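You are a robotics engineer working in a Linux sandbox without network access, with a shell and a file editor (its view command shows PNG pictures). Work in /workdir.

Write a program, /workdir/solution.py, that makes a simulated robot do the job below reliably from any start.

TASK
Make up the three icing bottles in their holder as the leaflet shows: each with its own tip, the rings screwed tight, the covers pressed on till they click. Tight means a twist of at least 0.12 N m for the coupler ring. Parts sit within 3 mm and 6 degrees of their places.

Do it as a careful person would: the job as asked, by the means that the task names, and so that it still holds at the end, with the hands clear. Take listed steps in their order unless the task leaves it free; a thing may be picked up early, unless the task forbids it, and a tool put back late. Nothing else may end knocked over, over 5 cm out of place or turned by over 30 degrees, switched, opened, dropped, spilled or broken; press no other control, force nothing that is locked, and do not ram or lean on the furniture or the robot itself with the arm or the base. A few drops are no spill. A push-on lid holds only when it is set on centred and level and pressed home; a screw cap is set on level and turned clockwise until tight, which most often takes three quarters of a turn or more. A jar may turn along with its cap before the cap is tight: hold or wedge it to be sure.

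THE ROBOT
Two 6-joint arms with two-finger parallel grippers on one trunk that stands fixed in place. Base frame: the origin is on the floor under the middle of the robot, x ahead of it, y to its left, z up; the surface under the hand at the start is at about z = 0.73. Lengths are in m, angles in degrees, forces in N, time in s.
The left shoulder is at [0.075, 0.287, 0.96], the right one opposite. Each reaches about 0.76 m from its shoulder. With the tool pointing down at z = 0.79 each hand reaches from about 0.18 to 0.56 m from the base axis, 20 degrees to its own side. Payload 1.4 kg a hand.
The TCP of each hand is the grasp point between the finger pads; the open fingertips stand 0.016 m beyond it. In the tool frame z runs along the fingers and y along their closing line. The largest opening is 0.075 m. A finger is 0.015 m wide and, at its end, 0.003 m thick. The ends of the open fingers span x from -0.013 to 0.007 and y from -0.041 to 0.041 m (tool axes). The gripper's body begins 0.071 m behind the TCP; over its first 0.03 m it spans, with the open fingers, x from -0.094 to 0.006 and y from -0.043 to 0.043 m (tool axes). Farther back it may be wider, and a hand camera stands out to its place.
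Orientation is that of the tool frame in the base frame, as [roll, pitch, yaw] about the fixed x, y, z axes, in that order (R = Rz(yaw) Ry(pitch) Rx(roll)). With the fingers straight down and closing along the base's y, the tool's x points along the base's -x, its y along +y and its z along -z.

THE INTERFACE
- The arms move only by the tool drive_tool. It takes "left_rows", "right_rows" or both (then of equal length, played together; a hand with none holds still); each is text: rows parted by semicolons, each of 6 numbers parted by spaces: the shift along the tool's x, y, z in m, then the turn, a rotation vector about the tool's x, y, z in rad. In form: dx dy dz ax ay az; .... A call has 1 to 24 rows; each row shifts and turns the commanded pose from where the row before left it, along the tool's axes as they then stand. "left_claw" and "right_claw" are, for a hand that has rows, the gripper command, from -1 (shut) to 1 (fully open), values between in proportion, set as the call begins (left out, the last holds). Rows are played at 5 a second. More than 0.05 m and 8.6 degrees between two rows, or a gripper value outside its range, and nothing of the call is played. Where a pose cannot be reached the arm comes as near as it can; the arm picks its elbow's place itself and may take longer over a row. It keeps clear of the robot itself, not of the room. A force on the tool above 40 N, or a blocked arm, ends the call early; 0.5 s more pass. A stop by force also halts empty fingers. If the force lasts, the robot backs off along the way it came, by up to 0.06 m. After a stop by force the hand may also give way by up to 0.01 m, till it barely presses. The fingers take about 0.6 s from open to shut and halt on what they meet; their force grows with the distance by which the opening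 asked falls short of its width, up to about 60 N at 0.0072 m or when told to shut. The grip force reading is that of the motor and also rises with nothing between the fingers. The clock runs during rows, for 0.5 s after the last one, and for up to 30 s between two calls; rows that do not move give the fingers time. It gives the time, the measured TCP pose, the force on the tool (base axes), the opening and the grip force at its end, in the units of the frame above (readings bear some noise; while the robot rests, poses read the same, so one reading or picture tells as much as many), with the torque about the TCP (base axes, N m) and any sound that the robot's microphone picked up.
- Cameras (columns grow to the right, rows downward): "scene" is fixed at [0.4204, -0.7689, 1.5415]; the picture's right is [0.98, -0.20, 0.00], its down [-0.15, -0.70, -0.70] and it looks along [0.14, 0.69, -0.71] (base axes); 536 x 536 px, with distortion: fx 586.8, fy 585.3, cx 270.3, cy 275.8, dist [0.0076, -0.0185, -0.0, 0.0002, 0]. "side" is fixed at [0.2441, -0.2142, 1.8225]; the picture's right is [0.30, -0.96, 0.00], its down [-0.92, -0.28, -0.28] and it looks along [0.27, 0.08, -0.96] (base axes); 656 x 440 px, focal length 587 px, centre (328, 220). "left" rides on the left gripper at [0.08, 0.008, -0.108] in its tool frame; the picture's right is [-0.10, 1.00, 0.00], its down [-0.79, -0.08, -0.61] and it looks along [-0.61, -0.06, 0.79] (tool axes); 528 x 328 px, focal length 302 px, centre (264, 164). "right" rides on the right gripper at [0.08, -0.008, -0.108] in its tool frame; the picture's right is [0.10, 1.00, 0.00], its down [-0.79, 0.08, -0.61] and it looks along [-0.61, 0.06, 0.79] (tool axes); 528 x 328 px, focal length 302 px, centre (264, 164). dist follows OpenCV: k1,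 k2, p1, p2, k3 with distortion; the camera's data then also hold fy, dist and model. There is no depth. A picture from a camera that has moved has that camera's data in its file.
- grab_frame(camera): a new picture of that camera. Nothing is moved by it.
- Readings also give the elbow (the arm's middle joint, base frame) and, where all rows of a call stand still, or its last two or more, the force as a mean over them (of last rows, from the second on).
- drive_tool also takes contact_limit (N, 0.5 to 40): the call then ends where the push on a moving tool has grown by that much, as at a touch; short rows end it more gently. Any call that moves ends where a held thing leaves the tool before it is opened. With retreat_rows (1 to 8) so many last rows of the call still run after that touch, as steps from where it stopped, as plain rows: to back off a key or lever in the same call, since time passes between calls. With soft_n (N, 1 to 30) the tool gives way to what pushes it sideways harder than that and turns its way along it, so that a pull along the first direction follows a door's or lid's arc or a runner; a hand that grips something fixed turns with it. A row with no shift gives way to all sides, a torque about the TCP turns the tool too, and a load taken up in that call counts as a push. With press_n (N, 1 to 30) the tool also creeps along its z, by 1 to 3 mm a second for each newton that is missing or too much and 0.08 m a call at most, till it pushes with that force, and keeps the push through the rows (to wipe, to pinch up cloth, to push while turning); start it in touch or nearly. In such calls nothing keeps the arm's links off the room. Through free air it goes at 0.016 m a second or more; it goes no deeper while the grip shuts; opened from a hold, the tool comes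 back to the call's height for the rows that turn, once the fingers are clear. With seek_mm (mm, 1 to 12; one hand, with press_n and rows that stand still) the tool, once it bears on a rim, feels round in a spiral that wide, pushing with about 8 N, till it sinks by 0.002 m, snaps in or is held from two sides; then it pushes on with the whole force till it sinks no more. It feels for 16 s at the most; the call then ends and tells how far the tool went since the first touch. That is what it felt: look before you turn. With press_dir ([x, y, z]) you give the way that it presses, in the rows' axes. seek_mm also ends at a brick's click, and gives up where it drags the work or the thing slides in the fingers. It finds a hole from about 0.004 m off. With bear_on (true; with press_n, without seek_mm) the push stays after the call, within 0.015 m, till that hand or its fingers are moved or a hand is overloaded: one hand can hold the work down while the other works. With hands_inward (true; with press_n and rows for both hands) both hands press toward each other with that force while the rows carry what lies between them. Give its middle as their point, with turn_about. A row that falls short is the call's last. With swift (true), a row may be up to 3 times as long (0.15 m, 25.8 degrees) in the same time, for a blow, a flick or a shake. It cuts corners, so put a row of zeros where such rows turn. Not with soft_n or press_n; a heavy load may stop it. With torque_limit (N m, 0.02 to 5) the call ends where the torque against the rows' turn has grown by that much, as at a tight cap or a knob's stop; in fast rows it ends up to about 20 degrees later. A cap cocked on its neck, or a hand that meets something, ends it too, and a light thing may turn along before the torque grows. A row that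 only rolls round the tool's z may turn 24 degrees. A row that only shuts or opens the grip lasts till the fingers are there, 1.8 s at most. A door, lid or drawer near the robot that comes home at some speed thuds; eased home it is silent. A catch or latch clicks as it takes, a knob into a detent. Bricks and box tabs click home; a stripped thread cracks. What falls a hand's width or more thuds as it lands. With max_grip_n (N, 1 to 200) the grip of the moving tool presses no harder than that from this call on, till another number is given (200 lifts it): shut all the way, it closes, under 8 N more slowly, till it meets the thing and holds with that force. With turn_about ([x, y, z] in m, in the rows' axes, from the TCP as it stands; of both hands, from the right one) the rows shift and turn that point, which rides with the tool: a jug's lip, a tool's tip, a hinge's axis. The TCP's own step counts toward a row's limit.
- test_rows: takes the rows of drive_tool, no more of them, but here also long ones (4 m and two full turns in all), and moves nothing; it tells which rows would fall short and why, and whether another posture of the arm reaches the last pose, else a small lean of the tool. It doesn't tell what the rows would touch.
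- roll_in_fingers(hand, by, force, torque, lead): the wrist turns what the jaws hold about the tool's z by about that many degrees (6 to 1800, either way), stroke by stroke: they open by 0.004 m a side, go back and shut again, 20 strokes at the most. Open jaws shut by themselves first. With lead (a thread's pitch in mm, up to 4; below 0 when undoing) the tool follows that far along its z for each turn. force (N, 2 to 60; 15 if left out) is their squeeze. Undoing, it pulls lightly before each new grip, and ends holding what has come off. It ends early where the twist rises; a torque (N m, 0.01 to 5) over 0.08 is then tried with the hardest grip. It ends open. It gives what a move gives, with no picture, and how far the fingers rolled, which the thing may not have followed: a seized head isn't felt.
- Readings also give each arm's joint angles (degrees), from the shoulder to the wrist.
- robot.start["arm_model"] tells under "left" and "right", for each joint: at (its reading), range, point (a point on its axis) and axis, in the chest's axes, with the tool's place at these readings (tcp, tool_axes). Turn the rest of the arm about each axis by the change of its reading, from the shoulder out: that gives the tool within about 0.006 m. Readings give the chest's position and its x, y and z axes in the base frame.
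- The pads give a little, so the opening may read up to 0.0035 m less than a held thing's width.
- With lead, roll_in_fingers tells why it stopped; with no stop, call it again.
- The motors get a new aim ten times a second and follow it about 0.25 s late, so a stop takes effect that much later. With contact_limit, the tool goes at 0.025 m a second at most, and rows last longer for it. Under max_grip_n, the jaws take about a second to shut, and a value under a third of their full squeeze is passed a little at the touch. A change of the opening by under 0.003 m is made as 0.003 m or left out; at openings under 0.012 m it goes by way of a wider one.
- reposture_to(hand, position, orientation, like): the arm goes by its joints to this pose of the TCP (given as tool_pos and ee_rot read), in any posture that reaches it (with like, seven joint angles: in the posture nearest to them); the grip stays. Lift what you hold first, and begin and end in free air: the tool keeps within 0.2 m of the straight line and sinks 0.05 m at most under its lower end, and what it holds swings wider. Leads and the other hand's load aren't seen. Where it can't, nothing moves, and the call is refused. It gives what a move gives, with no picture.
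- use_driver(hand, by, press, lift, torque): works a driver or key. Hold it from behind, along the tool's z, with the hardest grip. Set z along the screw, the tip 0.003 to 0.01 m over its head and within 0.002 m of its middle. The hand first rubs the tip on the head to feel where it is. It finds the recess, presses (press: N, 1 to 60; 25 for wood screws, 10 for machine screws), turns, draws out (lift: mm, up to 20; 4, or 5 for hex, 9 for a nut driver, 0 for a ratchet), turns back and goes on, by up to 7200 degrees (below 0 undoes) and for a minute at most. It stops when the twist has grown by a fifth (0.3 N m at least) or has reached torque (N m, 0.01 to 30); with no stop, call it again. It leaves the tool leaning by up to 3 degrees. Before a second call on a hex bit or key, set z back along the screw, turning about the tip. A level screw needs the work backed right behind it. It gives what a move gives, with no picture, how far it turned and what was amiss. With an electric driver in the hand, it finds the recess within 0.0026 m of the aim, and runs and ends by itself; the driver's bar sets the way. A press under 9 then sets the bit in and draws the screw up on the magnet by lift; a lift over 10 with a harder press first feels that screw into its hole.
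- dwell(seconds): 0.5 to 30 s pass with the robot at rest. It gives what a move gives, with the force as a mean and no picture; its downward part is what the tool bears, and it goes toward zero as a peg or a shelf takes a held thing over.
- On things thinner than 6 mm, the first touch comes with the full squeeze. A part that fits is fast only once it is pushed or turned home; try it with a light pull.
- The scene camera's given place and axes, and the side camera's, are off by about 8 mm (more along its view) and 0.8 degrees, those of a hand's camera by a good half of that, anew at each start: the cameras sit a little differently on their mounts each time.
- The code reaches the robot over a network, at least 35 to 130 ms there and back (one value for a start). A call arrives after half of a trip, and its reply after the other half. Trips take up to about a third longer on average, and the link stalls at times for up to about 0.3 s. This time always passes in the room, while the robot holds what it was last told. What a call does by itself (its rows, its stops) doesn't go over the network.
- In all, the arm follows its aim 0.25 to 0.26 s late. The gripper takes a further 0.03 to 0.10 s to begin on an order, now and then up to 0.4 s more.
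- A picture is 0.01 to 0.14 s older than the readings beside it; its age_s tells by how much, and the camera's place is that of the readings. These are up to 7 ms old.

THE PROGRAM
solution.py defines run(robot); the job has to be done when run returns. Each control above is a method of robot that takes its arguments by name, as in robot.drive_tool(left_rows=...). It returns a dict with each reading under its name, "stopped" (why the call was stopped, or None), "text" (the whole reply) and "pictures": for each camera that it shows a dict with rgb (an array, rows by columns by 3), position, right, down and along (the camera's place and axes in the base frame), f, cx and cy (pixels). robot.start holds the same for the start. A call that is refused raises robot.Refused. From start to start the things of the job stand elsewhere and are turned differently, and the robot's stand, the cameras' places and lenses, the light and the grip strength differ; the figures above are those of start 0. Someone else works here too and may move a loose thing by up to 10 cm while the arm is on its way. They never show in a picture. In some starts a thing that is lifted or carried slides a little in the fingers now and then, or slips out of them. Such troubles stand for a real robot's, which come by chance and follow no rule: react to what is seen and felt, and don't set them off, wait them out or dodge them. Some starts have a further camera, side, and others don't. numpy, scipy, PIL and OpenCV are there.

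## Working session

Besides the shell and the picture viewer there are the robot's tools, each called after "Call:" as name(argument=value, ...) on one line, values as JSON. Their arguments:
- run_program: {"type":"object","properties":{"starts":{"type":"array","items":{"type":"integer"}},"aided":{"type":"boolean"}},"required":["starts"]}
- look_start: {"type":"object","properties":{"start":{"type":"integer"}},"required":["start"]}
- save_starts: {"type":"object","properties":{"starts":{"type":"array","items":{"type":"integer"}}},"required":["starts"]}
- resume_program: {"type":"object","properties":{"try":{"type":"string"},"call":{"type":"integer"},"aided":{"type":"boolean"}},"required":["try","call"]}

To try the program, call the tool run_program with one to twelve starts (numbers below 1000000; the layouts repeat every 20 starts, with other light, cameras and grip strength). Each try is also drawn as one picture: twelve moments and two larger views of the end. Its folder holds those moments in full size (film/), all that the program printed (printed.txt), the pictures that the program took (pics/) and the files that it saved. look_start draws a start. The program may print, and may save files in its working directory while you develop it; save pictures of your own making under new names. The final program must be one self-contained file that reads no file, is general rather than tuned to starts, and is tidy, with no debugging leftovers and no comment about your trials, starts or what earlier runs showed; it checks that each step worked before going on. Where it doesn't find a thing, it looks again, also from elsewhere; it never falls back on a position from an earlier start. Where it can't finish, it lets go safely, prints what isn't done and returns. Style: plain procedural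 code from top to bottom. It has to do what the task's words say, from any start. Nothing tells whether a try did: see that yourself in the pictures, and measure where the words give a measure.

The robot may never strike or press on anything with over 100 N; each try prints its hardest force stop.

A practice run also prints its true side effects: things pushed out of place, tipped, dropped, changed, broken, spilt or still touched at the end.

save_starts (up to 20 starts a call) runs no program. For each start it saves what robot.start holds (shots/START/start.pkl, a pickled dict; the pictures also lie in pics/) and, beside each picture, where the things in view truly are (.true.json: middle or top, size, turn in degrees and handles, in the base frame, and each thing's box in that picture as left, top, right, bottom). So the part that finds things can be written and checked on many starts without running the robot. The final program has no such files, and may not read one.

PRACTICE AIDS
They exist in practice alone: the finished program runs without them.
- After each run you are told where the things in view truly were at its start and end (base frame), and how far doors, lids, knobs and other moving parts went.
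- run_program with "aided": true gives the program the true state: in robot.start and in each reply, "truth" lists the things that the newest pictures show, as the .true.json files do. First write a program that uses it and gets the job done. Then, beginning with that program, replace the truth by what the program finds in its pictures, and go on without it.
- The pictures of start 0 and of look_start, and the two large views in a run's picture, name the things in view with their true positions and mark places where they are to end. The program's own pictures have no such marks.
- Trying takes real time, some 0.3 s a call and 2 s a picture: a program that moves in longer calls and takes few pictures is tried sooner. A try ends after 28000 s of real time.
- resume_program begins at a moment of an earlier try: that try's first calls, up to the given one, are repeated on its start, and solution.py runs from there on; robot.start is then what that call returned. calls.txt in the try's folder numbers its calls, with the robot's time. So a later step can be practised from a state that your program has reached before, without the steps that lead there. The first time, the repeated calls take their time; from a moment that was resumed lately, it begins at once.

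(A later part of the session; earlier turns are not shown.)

```bash
cd /workdir; cat src/d_plan.py; cat src/dev.py src/hooks.py src/inject.py
```

```text
# ---------------------------------------------------------------- keeping clear

def hand_points(width):
    """Points all over a hand at this opening, in the tool frame (m)."""
    z, share, sign, outer = grid(np.linspace(16, -60, 12), (0, 0.3, 0.6, 1), (-1, 1), (0, 1)).T
    thick = np.interp(z, (-60, -43, -11.5, 16), (27, 22, 8, 3))
    fingers = np.c_[6 + share * (0.85 * z - 26), sign * (width * 500 + outer * thick), z]
    half = max(45, width * 500 + 27)
    rack = grid(np.linspace(-94, 8, 8), np.linspace(-half, half, 9), (-52, -100))
    camera = grid((20, 45, 68, 86, 104), (-18, 0, 18), (-134, -116, -98))
    wrist = grid((-85, -45, -5), (-40, 0, 40), (-130, -170, -210))
    return np.vstack([fingers, rack, camera, wrist]) / 1000


def other_hand(world, hand):
    return world["left" if hand["name"] == "right" else "right"]


def clearance(world, hand, points, skip=()):
    """How far a hand's points stay from the table, the things and the other hand (m)."""
    other = other_hand(world, hand)
    gaps = [points[..., 2] - TABLE]
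    for thing in standing_things(world) + [other]:
        if thing["name"] not in skip:
            local = carry(inverse(where(thing)), points) * 1000
            gaps.append(-depth_inside(thing, local) / 1000 - 0.04 * (thing is other))
    return np.min(gaps, axis=(0, -1))


AMPLE, SCANT = 0.02, 0.006  # the room that a way should have, and the least that will do (m)


def leg_room(world, hand, points, leg, ends):
    """The least clearance on a straight leg, but for what is as tight at the ends of the way."""
    poses = np.array(between(*leg, 0.012, 3))
    room = clearance(world, hand, points @ poses[:, :3, :3].swapaxes(1, 2) + poses[:, None, :3, 3])
    excused = np.min([tight - 0.001 + norm(poses[:, :2, 3] - end[:2, 3]) for end, tight in ends], 0)
    worst, angles = room[room < excused].min(initial=AMPLE), hand["angles"]
    for at in poses[::-3] if worst > SCANT else ():
        angles = solve_arm(hand, at, angles, min(40, hand["angles"][2] - 4))
        if angles is None:
            return 0
    return worst


def route(world, hand, goal):
    """Poses that lead a hand and its load to the goal by a short way with room, or None.

    The way has three straight legs: up and back from the start, across, and in to the goal.
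    """
    start, points = where(hand), hand_points(hand["width"])
    if hand["held"]:
        load = MESHES[hand["held"]["kind"]][:, ::4].reshape(-1, 3) / 1000
        points = np.r_[points, carry(hand["held"]["link"], load)]
    ends = [(at, clearance(world, hand, carry(at, points))) for at in (start, goal)]
    exits = [], []
    for (end, _), found in zip(ends, exits):
        for back, lift in grid((0, 0.04, 0.1), (0, 0.02, 0.04, 0.07, 0.1, 0.13, 0.17, 0.21)):
            via = pose(carry(spun(heading(end)), (-back, 0, lift))) @ end
            found.append((via, 2 * back + lift, leg_room(world, hand, points, (end, via), ends)))
    choices = [(out + into + norm(gap(a, b)[:3]), min(first, last), a, b)
               for (a, out, first), (b, into, last) in itertools.product(*exits)]
    best, way = SCANT, None
    for _, bound, a, b in sorted(choices, key=lambda choice: choice[0]):
        if bound > best:
            room = min(bound, leg_room(world, hand, points, (a, b), ends))
            if room > best:
                best, way = room + 0.001, [a, b, goal]
    return way


def travel(world, hand, goal):
    """Go from free air to free air, more slowly with a load."""
    recall_aim(hand)
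    way = route(world, hand, goal)
    if way is not None:
        move(world, hand, way, *((0.015, 4) if hand["held"] else ()))
    if way is None or norm(gap(where(hand), goal)[:3]) > 0.03:
        raise Trouble("no free way for the " + hand["name"] + " hand")


def side(hand):
    return 1 if hand["name"] == "left" else -1


def park(world, *hands):
    """Take these hands, or both with the outer one first, out of the way."""
    both = sorted((world[name] for name in HANDS), key=lambda hand: -where(hand)[1, 3] * side(hand))
    for hand in hands or both:
        goal = tool_at((0.32, 0.37 * side(hand), 0.95), -5 * side(hand), 20)
        if norm(gap(where(hand), goal)) > 0.1:
            travel(world, hand, goal)


def watch(world, hand, point):
    """Bring a free hand's camera to where it sees a point from another side than its fellow."""
    theirs = point - where(other_hand(world, hand)["camera"])[:3, 3]
    around = point + grid((-0.02, 0, 0.02), (-0.02, 0, 0.02), (-0.015, 0.015))
    choices = []
    for yaw, tilt, distance in grid(range(-100, 101, 15), (20, 35, 50), (0.16, 0.2, 0.25)):
        at = tool_at(point, yaw, tilt) @ pose((0.02, 0, -distance))
        if (at[1, 3] - point[1]) * side(hand) < 0.02 or at[0, 3] < 0.27:
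            continue
        if clearance(world, hand, carry(at, hand_points(hand["width"]))) > 0.015:
            eye = at @ hand["camera"]["link"]
            ours = point - eye[:3, 3]
            across = abs(np.cross(ours, theirs)[2]) / norm(ours) / norm(theirs[:2])
            near = around + 0.04 * -ours / norm(ours)
            choices.append((across * np.mean(~hidden(world, eye, near)) / (0.1 + distance), at))
    for _, at in sorted(choices, key=lambda choice: -choice[0]):
        way = solve_arm(hand, at, bend=45) is not None and route(world, hand, at)
        if way:
            move(world, hand, way)
            return


# ---------------------------------------------------------------- searching

# Tool poses from which the left hand looks over the table, mirrored for the right hand:
# position, yaw and tilt.
LOOKOUTS = [((0.34, 0.1, 0.97), -10, 22), ((0.36, 0.28, 0.94), 0, 20), ((0.4, 0.16, 0.94), 0, 20),
            ((0.46, 0.06, 0.99), -20, 20), ((0.46, 0.3, 0.97), -15, 20), ((0.28, 0.1, 0.94), 0, 0),
            ((0.3, 0.32, 0.94), 15, 0), ((0.52, 0.22, 0.97), -60, 25)]


def lookout(hand, number):
    (x, y, z), yaw, tilt = LOOKOUTS[number]
    return tool_at((x, y * side(hand), z), yaw * side(hand), tilt)


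def look_for_missing(world, hand, reach):
    """Take a picture, and seek in it the things whose places are not known."""
    view = look(world, hand)[0]
    holder, board = world["holder"], world["board"]
    if not holder["known"] and find(world, view, holder, reach):
        board["link"] = board["link"] if board["known"] else where(holder)
    if holder["known"] and not board["known"] and find(world, view, board, 0.12):
        note_backgrounds(world, view)
    for thing in world["frames"]:
        if thing["kind"] in FACES and not thing["known"] and "board" in hand["camera"]["colours"]:
            find(world, view, thing, reach)


def missing(world):
    return [frame["name"] for frame in world["frames"] if not frame.get("known", True)]


def survey(world):
    """Let each hand find its camera's mount, and then look over the table till all is found."""
    for name in HANDS:
        hand = world[name]
        y = 0.3 * side(hand)
        move(world, hand, [tool_at((0.27, y, 0.97), 0, 0), tool_at((0.25, y, 0.87), 0, -10)])
        for opening in (0.03, 0.075):
            set_jaws(world, hand, opening)
            if calibrate_camera(world, hand) < 0.4:
                raise Trouble("the " + name + " camera does not show its fingers")
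        move(world, hand, [tool_at((0.3, y, 0.97), 0, 10)])
    for numbers in ((0, 1, 2), (3, 4), (5, 6, 7)):
        for name in HANDS:
            for number in numbers:
                travel(world, world[name], lookout(world[name], number))
                look_for_missing(world, world[name], 0.45)
            park(world, world[name])
        if not missing(world):
            return
    raise Trouble("not found: " + ", ".join(missing(world)))


def search(world, thing):
    """Look for a lost thing from one lookout after another, the nearest first.

    It may have fallen over, and from one side alone that is not always plain.
    """
    thing["rests"] = RESTS[thing["kind"]]
    spots = [(world[name], lookout(world[name], number))
             for name in HANDS for number in range(len(LOOKOUTS))]
    spots.sort(key=lambda spot: norm(gap(spot[1] @ pose((-0.08, 0, 0.25)), where(thing))[:2]))
    for tries, (hand, at) in enumerate(spots):
        other = other_hand(world, hand)
        park(world, other)
        travel(world, hand, at)
        look_for_missing(world, hand, 0.15 + 0.05 * tries)
        if thing["known"]:
            watch(world, other, where(thing)[:3, 3])
            view, fits = look(world, other)
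            share = fits.get(thing["name"], (1,))[0]
            if find(world, view, thing, 0.02, share) or share > 0.4:
                return
            thing["known"] = False
    raise Trouble("the " + thing["name"] + " is not to be found")


# ---- development hooks
import pickle, time, os
np.set_printoptions(linewidth=200, suppress=True, precision=1)
DEV = {"f": None, "n": 0, "truth": None, "views": [], "clock": 0, "world": None}
def log(*a):
    if DEV["f"] is None: DEV["f"] = open("log.txt", "w")
    print("[%d %.0fs]" % (DEV["n"], DEV["clock"]), *a, file=DEV["f"], flush=True)
def mm(v): return np.round(np.asarray(v) * 1000, 1)
def tw(t): return "%s %s" % (mm(t[:3]), np.round(np.degrees(t[3:]), 1))
def show(a): return "%s yaw %.1f lean %.1f" % (mm(a[:3, 3]), heading(a), lean(a))
class Spy:
    def __init__(s, robot): s.r = robot; s.start = robot.start; s.Refused = robot.Refused; DEV["truth"] = robot.start.get("truth")
    def __getattr__(s, k):
        def call(**kw):
            DEV["n"] += 1
            r = getattr(s.r, k)(**kw)
            DEV["clock"] = r.get("clock", DEV["clock"]); DEV["reply"] = r
            if r.get("truth"): DEV["truth"] = r["truth"]
            extra = [l for l in r["text"].split("\n") if not l.startswith(("left_", "right_", "chest", "clock", "taken", "stops so far", "left joints", "right joints"))]
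            if extra or r["stopped"]: log("REPLY", k, r["stopped"], extra)
            return r
        return call
def overlay(world, view, k=2):
    im = cv2.resize(view["image"].clip(0, 255).astype(np.uint8), None, fx=k, fy=k, interpolation=cv2.INTER_CUBIC)
    eye = where(view["camera"])
    for t in known_things(world) + [view["camera"]["parent"]]:
        for u in project(view, eye, carry(where(t), visible_outline(world, view, t)[0])):
            cv2.circle(im, (int(round((u[0] + .5) * k - .5)), int(round((u[1] + .5) * k - .5))), 1 if k > 2 else 0, (255, 0, 0) if t["kind"] != "hand" else (0, 255, 255), -1)
    return im[::-1, ::-1]
def save_view(world, view, tag=""):
    os.makedirs("ov", exist_ok=True)
    cv2.imwrite("ov/%04d_%s_%s.jpg" % (DEV["n"], view["camera"]["name"][0], tag), overlay(world, view)[:, :, ::-1], [cv2.IMWRITE_JPEG_QUALITY, 92, cv2.IMWRITE_JPEG_SAMPLING_FACTOR, cv2.IMWRITE_JPEG_SAMPLING_FACTOR_444])
def truth_near(thing):
    word = {"holder": "holder", "bottle": "icing bottle", "tip": "piping", "ring": "ring", "cover": "cover", "board": "board"}[thing["kind"]]
    c = carry(where(thing), UP * {"holder": .023, "bottle": .0555, "tip": .021, "ring": .008, "cover": .01, "board": .004}[thing["kind"]])
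    T = [t for t in DEV["truth"] or [] if word in t["name"]]
    if not T: return "no truth"
    t = min(T, key=lambda t: norm(np.array(t["centre"]) - c))
    return "est %s lean %.1f | true %s yaw %s tilt %s" % (mm(c), lean(where(thing)), t["centre"], t["yaw"], t["tilt"])
def things_from_truth(world, truth):
    count = {}
    for t in truth:
        n = t["name"]; kind = [k for w, k in (("holder", "holder"), ("board", "board"), ("icing", "bottle"), ("piping", "tip"), ("ring", "ring"), ("cover", "cover")) if w in n][0]
        count[kind] = count.get(kind, 0) + 1
        name = kind if kind in ("holder", "board") else n.split()[0] + " " + kind if kind in ("bottle", "tip") else "%s %d" % (kind, count[kind])
        world[name] = add_frame(world, spread((.5, .5, .1), (.05, .05, .3 if kind in ("bottle", "holder", "board") else 0)), kind=kind, name=name, parent=None, known=True,
                                link=pose([*t["centre"][:2], t["foot_top_z"][0]]) @ spun(t["yaw"] + 90))

import copy, traceback
def short(n): return "".join(x[0] for x in n.split()) if " " in n else n[:2]
def st(h, goal=None):
    r = DEV["reply"]
    return "%s at %s %s lag %s F %s w %.1f g %s" % (h["name"], show(where(h)), "" if goal is None else "miss " + tw(gap(where(h), goal)), tw(gap(h["read"], h["aim"])), r.get(h["name"] + "_ft_force"), h["width"] * 1000, r.get(h["name"] + "_finger_force"))
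def rel_truth(world, thing):
    """estimate against truth, both in the holder's frame"""
    word = {"holder": "holder", "bottle": "icing bottle", "tip": "piping", "ring": "ring", "cover": "cover", "board": "board"}[thing["kind"]]
    c = carry(where(thing), UP * {"holder": .023, "bottle": .0555, "tip": .021, "ring": .008, "cover": .01, "board": .004}[thing["kind"]])
    for t in DEV["truth"] or []:
        if "holder" in t["name"]: DEV["H"] = pose((*t["centre"][:2], .738)) @ spun(t["yaw"] + 90)
    T = [t for t in DEV["truth"] or [] if word in t["name"]]
    if "H" in DEV and world["holder"]["known"]: c = carry(DEV["H"] @ inverse(where(world["holder"])), c)
    if not T: return "%s est %s lean %.1f" % (short(thing["name"]), mm(c), lean(where(thing)))
    t = min(T, key=lambda t: norm(np.array(t["centre"]) - c))
    return "%s est %s lean %.1f true-est %s yaw %s tilt %s" % (short(thing["name"]), mm(c), lean(where(thing)), mm(np.array(t["centre"]) - c), t["yaw"], t["tilt"])
def dump(world): return {k: v for k, v in world.items() if k != "robot"}
_look = look
def look(world, hand):
    before = where(hand); t = time.time(); pre = copy.deepcopy(dump(world)); tag = traceback.extract_stack(limit=2)[0].name
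    if tag == "line_up": tag = traceback.extract_stack(limit=3)[0].name
    if tag == "<genexpr>": tag = traceback.extract_stack(limit=4)[0].name
    view, s = _look(world, hand)
    log("look", tag, hand["name"], tw(gap(before, where(hand))), " ".join("%s:%d" % (short(k), v[0] * 100) for k, v in s.items()), "%.1fs" % (time.time() - t))
    if DEV.get("thing") and DEV["thing"]["known"]: log("  ", rel_truth(world, DEV["thing"]))
    os.makedirs("st", exist_ok=True); pickle.dump((pre, DEV["reply"]), open("st/%04d.pkl" % DEV["n"], "wb"))
    save_view(world, view, tag); return view, s
def wrap(name, after):
    inner = globals()[name]
    def outer(*a, **k):
        n = DEV["n"]; r = inner(*a, **k); text = after(r, *a, **k)
        if text: log(name, "(%d)" % (DEV["n"] - n), text)
        return r
    globals()[name] = outer
wrap("find", lambda r, w, v, t, reach, beat=0: (r or beat) and "%s beat %.2f -> %s %s" % (t["name"], beat, r and "%.2f" % r[t["name"]][0], rel_truth(w, t)))
wrap("settle", lambda r, w, h, g, *a: st(h, g))
wrap("lower", lambda r, w, h, g, *a: "bearing %.1f " % (bearing(h) * 1000) + st(h, g))
wrap("plan_carry", lambda r, w, t, *a: "%s %s" % (t["name"], r and (r[0]["name"], show(r[1]), r[2])))
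wrap("plan_rescue", lambda r, w, t: "%s at %s: %s hold %d %s" % (t["name"], show(where(t)), r[0]["name"], r[2], show(r[1])))
wrap("plan_set_down", lambda r, w, h: "%s load %s" % (show(r), show(r @ h["held"]["link"])))
wrap("search", lambda r, w, t: rel_truth(w, t))
wrap("plan_strokes", lambda r, w, t: "%s %s %s..%s" % (r[0]["name"], r[1], r[2][0], r[2][-1]))
wrap("move", lambda r, w, h, goals, *a, **k: k.get("push") and "push %s Mz %.2f " % (k["push"], h["torque"]) + st(h, goals[-1]))
wrap("set_jaws", lambda r, w, h, o, *a: o == 0 and st(h))
wrap("watch", lambda r, w, h, p: show(where(h)))
wrap("calibrate_camera", lambda r, w, h: "%.2f %s" % (r, tw(gap(h["mount"], h["camera"]["link"]))))
wrap("sits_right", lambda r, w, h, t, s: "%s %s %s" % (t["name"], r, tw(gap(seat_pose(s), where(t)))))
wrap("is_on", lambda r, t, s, d, l: d > 0.0045 and "%s %s %s" % (t["name"], r, tw(gap(seat_pose(s), where(t)))))
wrap("twist_tight", lambda r, w, h, t, tilt, f: "%s friction %.2f height %.1f" % (r, f, t["link"][2, 3] * 1000))
wrap("play", lambda r, w, h, aims, **k: len(aims) == 24 and "max_grip_n" in k and "press %d clicks %d %s" % (k["max_grip_n"] - 10, w["clicks"], st(h)))
_recall = recall_aim
def recall_aim(h):
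    a = h["aim"]; _recall(h)
    if a is not h["aim"]: log("recall", h["name"], tw(gap(a, h["aim"])))
wrap("free_hands", lambda r, w: "done")
def _trouble(self, *a): Exception.__init__(self, *a); log("TROUBLE", *a)
Trouble.__init__ = _trouble
_fit_part = fit_part
def fit_part(world, thing, seat):
    DEV["thing"] = thing
    pickle.dump((dump(world), DEV["n"], world.get("steps")), open("cp_%04d.pkl" % DEV["n"], "wb")); log("PART", thing["name"], "cp", DEV["n"])
    _fit_part(world, thing, seat)
_list_steps = list_steps
def list_steps(world):
    if "steps" not in world: world["steps"] = _list_steps(world)
    return world["steps"]
_run = run
def run(robot):
    global new_world, survey
    if RESUME:
        world, DEV["n"], _ = pickle.load(open(RESUME, "rb")); spy = Spy(robot); world["robot"] = spy
        for f in world["frames"]: f.setdefault("rests", [0])
        new_world = lambda robot: world; survey = lambda world: None
        if STEPS: del world["steps"][STEPS:]
        _run(spy)
    else:
        _run(Spy(robot))
    log("END")

# ---- fault injection (development only): parts are let fall, some of them aslant
FAULT = {"rng": None, "done": set()}
DROP_P = {"bottle": 0.2, "tip": 0.5, "ring": 0.35, "cover": 0.5}
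FASTEN = False
def rng(world):
    if FAULT["rng"] is None: FAULT["rng"] = np.random.default_rng(int(abs(world["robot"].start["pictures"]["scene"]["position"][0]) * 1e4))
    return FAULT["rng"]
def chance(world, key, p):
    if key in FAULT["done"] or RESUME: return False
    FAULT["done"].add(key); hit = rng(world).random() < p
    if hit: log("FAULT", *key)
    return hit
_take = take
def take(world, hand, thing, grip, hold=0):
    _take(world, hand, thing, grip, hold)
    if chance(world, ("drop", thing["name"]), DROP_P[thing["kind"]]):
        goal = raised(where(hand), rng(world).uniform(0.02, 0.05))
        move(world, hand, [goal], 0.012)
        for _ in range(6):
            turn = pose(turn=np.r_[rng(world).uniform(-0.7, 0.7, 2), 0])
            points = carry(goal @ turn, hand_points(0.06))
            if clearance(world, hand, points) > 0.01 and solve_arm(hand, goal @ turn, bend=40) is not None:
                move(world, hand, [goal @ turn]); break
        hand["held"] = None
        set_jaws(world, hand, hand["width"] + 0.012)
        take_readings(world, world["robot"].dwell(seconds=1))
        move(world, hand, [raised(goal, 0.03)], 0.012)
        hand["held"] = thing
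        set_jaws(world, hand, 0, 10)
        log("FAULT not noticed")
if not FASTEN:
    def screw_down(world, ring): pass
    def press_home(world, cover): pass
```

```bash
cd /workdir; cat src/e_work.py
```

```text
# ---------------------------------------------------------------- taking and putting

# How each kind is held: the tool z that lies on its axis, that point's height on it, its width
# there and the opening before (mm). The first is the usual hold, the others are for tight spots.
HOLDS = {"bottle": [(0, 66, 44, 66), (0, 70, 44, 56)],
         "tip": [(11, 13.5, 26, 48), (11, 15, 25, 38), (11, 30, 17, 28)],
         "ring": [(14, 7.5, 38, 60), (12.5, 8.5, 38, 50)],
         "cover": [(14, 8, 20, 42), (12, 10, 20, 32)]}
# Each kind's seat: its height on what carries it, and how far above that the two first meet (mm).
SEATS = {"bottle": (POCKET_FLOOR, 36), "tip": (99.5, 12), "ring": (98.5, 43), "cover": (129, 13)}


def grip_pose(thing, at, yaw, tilt, hold=0):
    depth, height = np.array(HOLDS[thing["kind"]][hold][:2]) / 1000
    return tool_at(carry(at, UP * height), yaw, tilt) @ pose((0.001, 0, -depth))


def open_width(thing, hold=0):
    return HOLDS[thing["kind"]][hold][3] / 1000


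def seat_pose(seat):
    return where(seat["parent"]) @ seat["link"]


def room_at(world, hand, thing, grip):
    """How far the open hand stays from everything else when it is around a thing (m)."""
    points = hand_points(open_width(thing))
    body = points[points[:, 2] < 0.003]
    return min(0.015, clearance(world, hand, carry(grip, body), [thing["name"]]),
               clearance(world, hand, carry(grip, points), [thing["name"], "board"]) + 0.004)


def best_yaw(world, hand, thing, at, tilt, above):
    """The yaw that lets the hand reach a thing at this pose with the most room, or None."""
    natural = np.degrees(np.arctan2(at[1, 3] - 0.287 * side(hand), at[0, 3]))
    square = heading(at) % 90 + np.array([-90, 0])
    choices = []
    for yaw in square if thing["kind"] == "bottle" else range(-90, 91, 10):
        grip = grip_pose(thing, at, yaw, tilt)
        room = room_at(world, hand, thing, grip)
        choices.append((room - 4e-5 * abs(yaw - natural), room, yaw, grip))
    for _, room, yaw, grip in sorted(choices, key=lambda choice: -choice[0]):
        if room > 0.004 and all(solve_arm(hand, raised(grip, height), bend=45) is not None
                                for height in (above, -0.01)):
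            return yaw
    return None


def plan_carry(world, thing, seat):
    """The hand, its grip and its last yaw that carry an upright thing to its seat, or None."""
    start, end, above = where(thing), seat_pose(seat), seat["mouth"] + 0.02
    for tilt, name in itertools.product(range(20, 51, 5), HANDS) if lean(start) < 45 else ():
        first = best_yaw(world, world[name], thing, start, tilt, 0.06)
        last = None if first is None else best_yaw(world, world[name], thing, end, tilt, above)
        if last is not None:
            return world[name], grip_pose(thing, start, first, tilt), last
    return None


def plan_rescue(world, thing):
    """The hand, grip and hold for a thing that has fallen over or stands in a tight spot.

    The more the fingers come from its top, the more nearly upright they can set it down.
    """
    at, choices = where(thing), []
    if is_lying(at):
        turns = np.add.outer((0, 180), (-20, 0, 20)).ravel()
    else:
        turns = range(0, 360, 90 if thing["kind"] == "bottle" else 10)
    for name, hold in itertools.product(HANDS, range(1, len(HOLDS[thing["kind"]]))):
        points = hand_points(open_width(thing, hold))
        for turn, tilt in grid(turns, range(-35, 51, 5)):
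            grip = grip_pose(thing, at, heading(at) + turn, tilt, hold)
            room = min(0.008, clearance(world, world[name], carry(grip, points), [thing["name"]]))
            from_top, askew = -grip[:3, 2] @ at[:3, 2], abs(grip[:3, 1] @ at[:3, 2])
            near = at[1, 3] * side(world[name])
            if room > 0.0015:
                score = min(from_top, 0.8) - askew + 20 * room + 0.1 * near
                choices.append((score, world[name], grip, hold))
    for _, hand, grip, hold in sorted(choices, key=lambda choice: -choice[0]):
        if all(solve_arm(hand, raised(grip, up), bend=40) is not None for up in (0.05, -0.005)):
            return hand, grip, hold
    raise Trouble("no hand can take the " + thing["name"])


def take(world, hand, thing, grip, hold=0):
    """Pick a thing up, making sure on the way that it is still where the plan has it."""
    name, planned = thing["name"], where(thing)
    set_jaws(world, hand, open_width(thing, hold))
    travel(world, hand, raised(grip, 0.05))
    for height in (0.008, 0.002):
        loosen(world, thing, spread((0.7, 0.7, 0), 0))
        thing["known"] = look(world, hand)[1].get(name, (0,))[0] > 0.4
        moved = gap(planned, where(thing))
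        if not thing["known"] or norm(moved[:2]) > 0.008 or norm(moved[3:]) > 0.15:
            raise Trouble("the " + name + " is not where it was")
        goal = where(thing) @ inverse(planned) @ grip
        move(world, hand, [raised(goal, height)], 1.5 * height + 0.001)
    settle(world, hand, goal, 0.0012, 0.0012)
    for force in (6, 30 if thing["kind"] == "bottle" else 15):
        set_jaws(world, hand, 0, force)
    if abs(hand["width"] * 1000 - HOLDS[thing["kind"]][hold][2] + 1) > 4.5:
        thing["known"] = False
        raise Trouble("the " + name + " is not between the fingers")
    link = inverse(where(hand)) @ where(thing)
    link = pose(turn=np.cross(link[:3, 2], link[:3, 2] * (1, 0, 1))) @ link  # the pads square it
    link[1, 3] = 0
    attach(world, thing, hand, link, spread(1, 2))
    if thing["kind"] == "tip":  # its cone rolls between the pads as they shut
        loosen_grip(world, thing, 2.5, 0)
    hand.update(held=thing, grip=hand["width"])
    move(world, hand, [where(hand), raised(where(hand), 0.02)], 0.008)
    look(world, hand)


def over_seat(hand, seat, yaw, height):
    """The tool pose, at about this yaw, that holds the hand's load this high over its seat."""
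    at, back = raised(seat_pose(seat), height), inverse(hand["held"]["link"])
    turn = yaw - heading(at @ back)
    return at @ spun(90 * round(turn / 90) if hand["held"]["kind"] == "bottle" else turn) @ back


def look_with_both(world, hand, thing):
    """Let both cameras look; gives the better share of a thing's outline that they find."""
    return max(look(world, looker)[1].get(thing["name"], (0,))[0]
               for looker in (hand, other_hand(world, hand)))


def is_on(thing, seat, distance, lean):
    """Whether a thing is within a distance (m) and a lean (degrees) of a seat."""
    local = inverse(seat_pose(seat)) @ where(thing)
    return norm(local[:3, 3]) < distance and local[2, 2] > np.cos(np.radians(lean))


def put(world, hand, seat, yaw):
    """Lower the held thing onto its seat, without pressing it, while the other hand watches."""
    thing, mouth = hand["held"], seat["mouth"]
    for _ in range(2):
        travel(world, hand, over_seat(hand, seat, yaw, mouth + 0.014))
        look(world, hand)
        if norm(gap(where(hand), over_seat(hand, seat, yaw, mouth + 0.014))[:2]) < 0.015:
            break
    watch(world, other_hand(world, hand), raised(seat_pose(seat), mouth)[:3, 3])
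    for ahead in (0, 0, -0.0025, 0.0025):  # the hand's own camera tells this direction worst
        move(world, hand, [over_seat(hand, seat, yaw, mouth + 0.008)], 0.005)
        if look_with_both(world, hand, thing) < 0.35:
            raise Trouble("the " + thing["name"] + " is not seen in the fingers")
        shift = pose(carry(spun(yaw), (ahead, 0, 0)))
        settle(world, hand, shift @ over_seat(hand, seat, yaw, mouth + 0.004), 0.0007, 0.0025)
        lower(world, hand, shift @ over_seat(hand, seat, yaw, 0))
        look_with_both(world, hand, thing)
        if is_on(thing, seat, 0.005, 8):
            return
    raise Trouble("the " + thing["name"] + " does not go onto its seat")


def release(world, hand, thing):
    """Stop pushing, and open the fingers."""
    move(world, hand, [where(hand)], 0.008)
    set_jaws(world, hand, open_width(thing) - 0.008)


def draw_back(world, hand):
    move(world, hand, [where(hand) @ pose((0, 0, -0.045))], 0.012)


def let_go(world, hand, seat):
    """Leave the held thing on its seat."""
    thing, hand["held"] = hand["held"], None
    release(world, hand, thing)
    turn = 3 * (thing["kind"] == "bottle")
    attach(world, thing, seat["parent"], seat["link"], spread(0.8, (1.5, 1.5, turn)))
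    draw_back(world, hand)


def lose(thing):
    thing.update(link=where(thing), parent=None, known=False)


def sits_right(world, hand, thing, seat):
    """Whether the pictures show a thing on its seat; a bottle may have shifted under it."""
    for _ in range(3):
        if seat["parent"]["kind"] == "bottle":
            loosen(world, seat["parent"], spread((0.8, 0.8, 0), (0.3, 0.3, 2)))
        if look_with_both(world, hand, thing) > 0.45 and is_on(thing, seat, 0.004, 6):
            return True
        loosen(world, thing, spread(1.5, 2))
    return False


def touching(hand, at):
    """The tool pose, straight over or under this one, at which its load just meets the table."""
    return raised(at, TABLE - lowest(hand["held"], at @ hand["held"]["link"]))


def plan_set_down(world, hand):
    """A tool pose over the free table before the board, which both hands reach at many tilts.

    It leaves the held thing so nearly upright that it comes to stand, or else lying.
    """
    thing, choices = hand["held"], []
    for x, y, yaw, tilt in grid((0.32, 0.35), (0.15, 0.22), (90, 45), range(-45, 51, 5)):
        at = touching(hand, tool_at((x, y * side(hand), 0), -yaw * side(hand), tilt))
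        leaning = lean(at @ thing["link"])
        off = leaning if leaning < 28 else 30 + abs(leaning - RESTS[thing["kind"]][1])
        choices.append((off, at))
    for _, at in sorted(choices, key=lambda choice: round(choice[0])):
        if (room_for(world, thing, at @ thing["link"]) > 0.03
                and room_at(world, hand, thing, at) > 0.004
                and solve_arm(hand, at, bend=45) is not None
                and route(world, hand, raised(at, 0.02))):
            return at
    raise Trouble("no spot to set the " + thing["name"] + " down")


def set_down(world, hand):
    """Leave the held thing on the free table."""
    thing = hand["held"]
    move(world, hand, [raised(where(hand), 0.045)], 0.008)
    park(world, other_hand(world, hand))
    look(world, hand)
    at = plan_set_down(world, hand)
    travel(world, hand, raised(at, 0.02))
    look(world, hand)
    lower(world, hand, raised(touching(hand, at), -0.001))
    let_go(world, hand, {"parent": None, "link": where(thing)})
    park(world)
    lose(thing)


def fetch(world, thing, seat):
    """Take a thing to its seat, by way of the free table where it cannot go straight there.

    Gives the hand, which still holds it.
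    """
    for _ in range(4):
        if not thing["known"]:
            search(world, thing)
        park(world)
        plan = plan_carry(world, thing, seat)
        if plan is not None:
            hand, grip, yaw = plan
            take(world, hand, thing, grip)
            put(world, hand, seat, yaw)
            return hand
        hand, grip, hold = plan_rescue(world, thing)
        take(world, hand, thing, grip, hold)
        set_down(world, hand)
    raise Trouble("the " + thing["name"] + " does not come to stand")


def free_hands(world):
    """After a step has gone wrong: set down what is held, open the fingers and draw back."""
    for hand in (world[name] for name in HANDS):
        thing = hand["held"]
        if thing and not hand["slipped"]:
            try:
                set_down(world, hand)
            except Trouble:
                if not hand["slipped"]:
                    raise
        if hand["held"]:
            lose(thing)
            hand.update(held=None, slipped=False)
        if where(hand)[2, 3] < 0.92:
            set_jaws(world, hand, max(hand["width"], 0.05))
            draw_back(world, hand)


# ---------------------------------------------------------------- screwing and pressing

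RING_PITCH, RING_HOME = 0.0034, 0.089  # a turn's lead, and the tight ring's height on its bottle
TIGHT = 0.27  # N m beyond the friction, well over the 0.12 that is asked


def stack_grip(thing, yaw, tilt):
    """The tool pose around a ring or cover that lies on the axis of its bottle."""
    foot = carry(where(thing["parent"]), UP * thing["link"][2, 3])
    return grip_pose(thing, pose(foot), yaw, tilt)


def plan_strokes(world, thing):
    """The hand, least tilt and falling yaws of a long clockwise stroke around a seated thing."""
    best = (None, 0, [])
    for tilt, name in itertools.product(range(20, 41, 5), HANDS):
        yaws = []
        for yaw in range(90, -91, -5):
            grip = stack_grip(thing, yaw, tilt)
            free = (solve_arm(world[name], raised(grip, 0.01), bend=45) is not None
                    and room_at(world, world[name], thing, grip) > 0.004)
            yaws = yaws + [yaw] if free else []
            if len(yaws) > len(best[2]):
                best = (world[name], tilt, yaws)
        if len(best[2]) > (16 if thing["kind"] == "ring" else 5):
            break
    if len(best[2]) < 6:
        raise Trouble("no hand can get at the " + thing["name"])
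    spare = max(0, len(best[2]) - 21) // 2
    return best[0], best[1], best[2][spare:spare + 21]


def reach_around(world, hand, thing, yaw, tilt):
    """Bring the open fingers around a seated thing."""
    set_jaws(world, hand, open_width(thing) - 0.008)
    for _ in range(2):
        travel(world, hand, stack_grip(thing, yaw, tilt) @ pose((0, 0, -0.045)))
        look(world, hand)
        if norm(gap(where(hand) @ pose((0, 0, 0.045)), stack_grip(thing, yaw, tilt))[:3]) < 0.015:
            break
    move(world, hand, [stack_grip(thing, yaw, tilt)], 0.012)


def line_up(world, hand, thing, yaw, tilt):
    """Centre the open fingers on a seated thing, whose bottle has some play in its pocket."""
    loosen(world, thing["parent"], spread((0.3, 0.3, 0), (0, 0, 2)))
    loosen(world, thing, spread((0, 0, 0.6), 0))
    look(world, hand)
    settle(world, hand, stack_grip(thing, yaw, tilt), 0.0012, 0.0015)


def twist_tight(world, hand, ring, tilt, friction):
    """Turn a ring on in small steps with a firm grip; gives whether it holds against that.

    The bottle turns along till its pocket holds it, and is then turned back square.
    """
    yaw, torques = heading(where(hand)), [0]
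    set_jaws(world, hand, 0, 35)
    for turn in np.arange(0, 40, 1.25):
        move(world, hand, [stack_grip(ring, yaw - turn, tilt)], push=1)
        torques.append(hand["torque"] - friction)
        if min(torques[-2:]) > TIGHT:
            move(world, hand, [stack_grip(ring, heading(where(hand)) + 4.5, tilt)], turn=1.5)
            return True
    return False


def screw_down(world, ring):
    """Turn a ring clockwise, stroke by stroke, till it is tight at the foot of its thread."""
    park(world)
    hand, tilt, yaws = plan_strokes(world, ring)
    reach_around(world, hand, ring, yaws[0], tilt)
    frictions, resisted = [], False
    for _ in range(int(5 * 360 / (yaws[0] - yaws[-1])) + 6):
        line_up(world, hand, ring, yaws[0], tilt)
        low = ring["link"][2, 3] < RING_HOME + 0.002
        tight = False
        if resisted:
            tight = twist_tight(world, hand, ring, tilt, np.median(frictions))
            resisted = False
        else:
            set_jaws(world, hand, 0, 15)
            reply = move(world, hand, [stack_grip(ring, yaw, tilt) for yaw in yaws], push=2,
                         torque_limit=0.15)
            frictions.append(hand["torque"])
            resisted = reply["short"] or hand["torque"] > np.median(frictions) + 0.07
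        end = heading(where(hand))
        height = max(RING_HOME, ring["link"][2, 3] - RING_PITCH * (yaws[0] - end) / 360)
        ring["link"] = raised(ring["link"], height - ring["link"][2, 3])
        release(world, hand, ring)
        if tight:
            draw_back(world, hand)
            if not low:
                raise Trouble("the " + ring["name"] + " jams above its seat")
            return
        move(world, hand, [stack_grip(ring, yaw, tilt) for yaw in yaws[::-1] if yaw >= end - 1])
    raise Trouble("the " + ring["name"] + " does not get tight")


def press_home(world, cover):
    """Push a cover straight down and ease off, harder each time, till it clicks."""
    park(world)
    hand, tilt, yaws = plan_strokes(world, cover)
    yaw = yaws[len(yaws) // 2]
    reach_around(world, hand, cover, yaw, tilt)
    line_up(world, hand, cover, yaw, tilt)
    set_jaws(world, hand, 0, 15)
    at, clicks = where(hand), world["clicks"]
    for _ in range(7):
        force = cover["push"] = min(cover.get("push", 8) + 4, 44)
        pushes = np.interp(range(24), (0, 11, 15, 23), (2, force, force, 2))
        aims = [aim_for(hand, at, push) for push in pushes]
        reply = play(world, hand, aims, max_grip_n=force + 10)
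        if world["clicks"] > clicks or reply["short"]:
            break
    release(world, hand, cover)
    draw_back(world, hand)
    if world["clicks"] == clicks:
        raise Trouble("the " + cover["name"] + " does not click")


# ---------------------------------------------------------------- the job

def list_steps(world):
    """The leaflet's steps in their order: each thing with its seat."""
    order = {kind: sorted((world[f"{kind} {number}"] for number in "123"),
                          key=lambda thing: -where(thing)[0, 3]) for kind in ("ring", "cover")}
    order["bottle"] = [world[colour + " bottle"] for colour in LEAFLET]
    order["tip"] = [world[finish + " tip"] for finish, _ in LEAFLET.values()]
    steps = []
    for kind, (height, mouth) in SEATS.items():
        for thing, bottle, (_, pocket) in zip(order[kind], order["bottle"], LEAFLET.values()):
            parent, shift = (world["holder"], pocket) if kind == "bottle" else (bottle, 0)
            link = pose((0, shift * POCKET_PITCH / 1000, height / 1000))
            steps.append((thing, {"parent": parent, "link": link, "mouth": mouth / 1000}))
    return steps


def fit_part(world, thing, seat):
    """Set a thing on its seat and make it fast, starting afresh when something goes wrong."""
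    clicks = world["clicks"]
    for tries_left in range(6, -1, -1):
        try:
            if thing["parent"] is None:
                hand = fetch(world, thing, seat)
                let_go(world, hand, seat)
                if not sits_right(world, hand, thing, seat):
                    lose(thing)
                    raise Trouble("the " + thing["name"] + " does not sit right")
            if thing["kind"] == "ring":
                screw_down(world, thing)
            if thing["kind"] == "cover" and world["clicks"] == clicks:
                press_home(world, thing)
            return
        except Trouble:
            if not tries_left:
                raise
            free_hands(world)


def run(robot):
    world = new_world(robot)
    steps = None
    try:
        survey(world)
        steps = list_steps(world)
        while steps:
            fit_part(world, *steps[0])
            steps.pop(0)
        park(world)
    except (Trouble, robot.Refused) as trouble:
        print("Stopped:", trouble)
        left = [f"{thing['name']} onto the {seat['parent']['name']}" for thing, seat in steps or ()]
        print("Not done:", "the whole job" if steps is None else ", ".join(left))
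        try:
            free_hands(world)
            park(world)
        except (Trouble, robot.Refused) as trouble:
            print("The hands are not clear:", trouble)
```

```bash
cd /workdir; cp -r src old/src_039; cat w/t36.py; echo ------; cat w/t35.py; echo -----; cat w/lib.py; nproc; free -g
```

```text
exec(open('/workdir/w/lib.py').read())
for run,name,a,b in (('039_start413','black tip',244,275),('039_start412','gold tip',410,444),('039_start412','silver tip',214,236),('039_start412','silver tip',280,291),('039_start411','silver tip',228,248),('039_start410','black tip',181,194)):
    d=sorted(glob.glob('/workdir/runs/%s*'%run))[0]
    for n in sorted(int(f[-8:-4]) for f in glob.glob(d+'/st/*.pkl')):
        if not a<=n<=b: continue
        w,hand,view,r=load(run,n); thing=w[name]; thing['known']=False; thing['rests']=RESTS['tip']
        if hand['held']: continue
        w['robot']=Fake(); w['robot'].reply=r; look(w,hand)
        T=[t for t in r['truth'] if name.split()[0] in t['name'] and 'piping' in t['name']]
        inside=T and in_picture(view,project(view,where(hand['camera']),np.array([T[0]['centre']]))[0])
        f=find(w,view,thing,0.2)
        if inside or f: print(run,n,hand['name'][0],name,'in' if inside else 'out',T and (T[0]['centre'],T[0]['tilt']),f and '%.2f %s'%(f[name][0],show(where(thing))),flush=True)
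------
exec(open('/workdir/w/lib.py').read())
for run in sys.argv[1:]:
    d=sorted(glob.glob('/workdir/runs/%s*'%run))[0]; cnt=0
    for n in sorted(int(f[-8:-4]) for f in glob.glob(d+'/st/*.pkl')):
        w,hand,view,r=load(run,n)
        T=[t for t in r.get('truth') or [] if t['centre'][0]<0.38 and t.get('foot_top_z',[1])[0]<0.7315 and t.get('tilt',99)<3 and ('tip' in t['name'] or 'ring' in t['name'])]
        if not T or hand['held'] or hand['camera']['grey'] is None: continue
        T=T[0]; name=T['name'].split()[0]+' tip' if 'piping' in T['name'] else 'cover 1' if 'cover' in T['name'] else 'ring 1'
        thing=w[name]; w['robot']=Fake(); w['robot'].reply=r; look(w,hand)
        at=where(w['holder'])@pose((T['centre'][0]-.532,T['centre'][1]-.035,-.008))
        attach(w,thing,None,at,spread((2,2,.1),(.05,.05,0))); f=match(w,view,[thing])
        if not f or f[name][1]<20: continue
        at=where(thing); eye=where(hand['camera']); low, high, radius = FACES[thing['kind']]
        height, angle = grid(np.linspace(low, high, 3), (-0.4, 0, 0.4)).T
        angle = angle + np.arctan2(*carry(inverse(at), eye[:3, 3])[1::-1])
        pts=carry(at,np.r_[np.c_[radius * np.cos(angle), radius * np.sin(angle), height],[UP*PROFILES[thing['kind']][-2][0]]]/1000)
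        c=lambda p: np.log((read_map(view['image'],project(view,eye,p))+4)/(view['camera']['grey']+4))@CHANNELS
        col=c(pts); a=np.arange(12)*np.pi/6; wood=np.median(c(carry(at,np.c_[np.cos(a),np.sin(a),0*a]*.03)),0)
        key=name if name in COLOURS else thing['kind']; R=lambda v:np.round(v.astype(float),2).tolist()
        print(run,n,hand['name'][0],name,'%.2f/%d'%f[name],'col %.2f'%colour_scores(view,thing,at,np.zeros((1,3)))[0],'diff',R(np.median(col[:-1],0)-COLOURS[key]),'sd',R(col[:-1].std(0)),'wood',R(wood),'top %.2f'%col[-1,0])
        cnt+=1
        if cnt>=6: break
-----
import sys,glob,pickle,copy
src="".join(open('/workdir/src/'+f).read() for f in ("a_model.py","b_filter.py","c_move.py","d_look.py","d_plan.py","e_work.py","dev.py"))
exec(src)
def load(run,n):
    d=sorted(glob.glob('/workdir/runs/%s*'%run))[0]
    w,r=pickle.load(open('%s/st/%04d.pkl'%(d,n),'rb'))
    name=list(r['pictures'])[0]; pic=r['pictures'][name]; hand=w[name]
    hand["read"]=camera_pose(pic)@inverse(hand["mount"]); DEV["truth"]=r.get("truth")
    return w,hand,make_view(pic,hand["camera"]),r
def free(w,hand,mm_=6,deg=2):
    s=hand["slots"][-6:]; w["doubt"][s,s]+=spread(mm_,deg)
class Fake:
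    def __init__(s): s.reply=None
    def grab_frame(s,camera): return s.reply
def step(world,f):
    """put the recorded readings and picture of file f into world; gives the hand"""
    w,r=pickle.load(open(f,'rb')); rep={}
    for n in HANDS:
        h=w[n]; rep[n+"_tool_pos"]=h["read"][:3,3]; rep[n+"_ee_rot"]=Rotation.from_matrix(h["read"][:3,:3]).as_euler("xyz",degrees=True)
        rep[n+"_joint angles"]=np.insert(h["angles"],2,0); rep[n+"_width"]=h["width"]; rep[n+"_ft_force"]=h["force"]; rep[n+"_moment"]=np.zeros(3)
    rep["text"]=""; world.setdefault("clicks",0)
    take_readings(world,rep); world["robot"]=Fake(); world["robot"].reply=r; DEV["truth"]=r.get("truth")
    return world[list(r["pictures"])[0]]
def json_truth():
    T = [("marble bottle holder", .532, .035, -90), ("bottle board", .522, .035, -90), ("pink icing bottle", .582, .335, -84), ("green icing bottle", .542, .235, -99), ("yellow icing bottle", .472, .335, -76),
         ("gold piping tip", .597, -.15, -90), ("black piping tip", .522, -.15, -90), ("silver piping tip", .447, -.15, -90)] + [(n, x, y, -90) for n, y in (("coupler ring", -.22), ("tip cover", -.285)) for x in (.447, .522, .597)]
    return [dict(name=n, centre=[x, y, 0], yaw=a, foot_top_z=[.73 if "board" in n else .738]) for n, x, y, a in T]

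def add_things(world):
    names = ["board", "holder"] + [f"{kind} {number}" for kind in ("ring", "cover") for number in "123"]
    for colour, (finish, _) in LEAFLET.items(): names += [colour + " bottle", finish + " tip"]
    for name in names:
        kind = next(word for word in name.split() if word in BALLS)
        world[name] = add_frame(world, np.zeros(6), kind=kind, name=name, known=False, parent=None, link=pose((0.5, 0, TABLE)))
    return names
def short(n): return "".join(x[0] for x in n.split()) if " " in n else n[:2]
_load=load
def load(run,n):
    w,hand,view,r=_load(run,n)
    for f in w['frames']:
        f.setdefault('rests',[0])
        if f['kind']=='camera': f.setdefault('colours',{} if f.get('grey') is None else {'board':f['grey']})
    return w,hand,view,r
2
               total        used        free      shared  buff/cache   available
Mem:               3           0           3           0           0           3
Swap:              0           0           0
```

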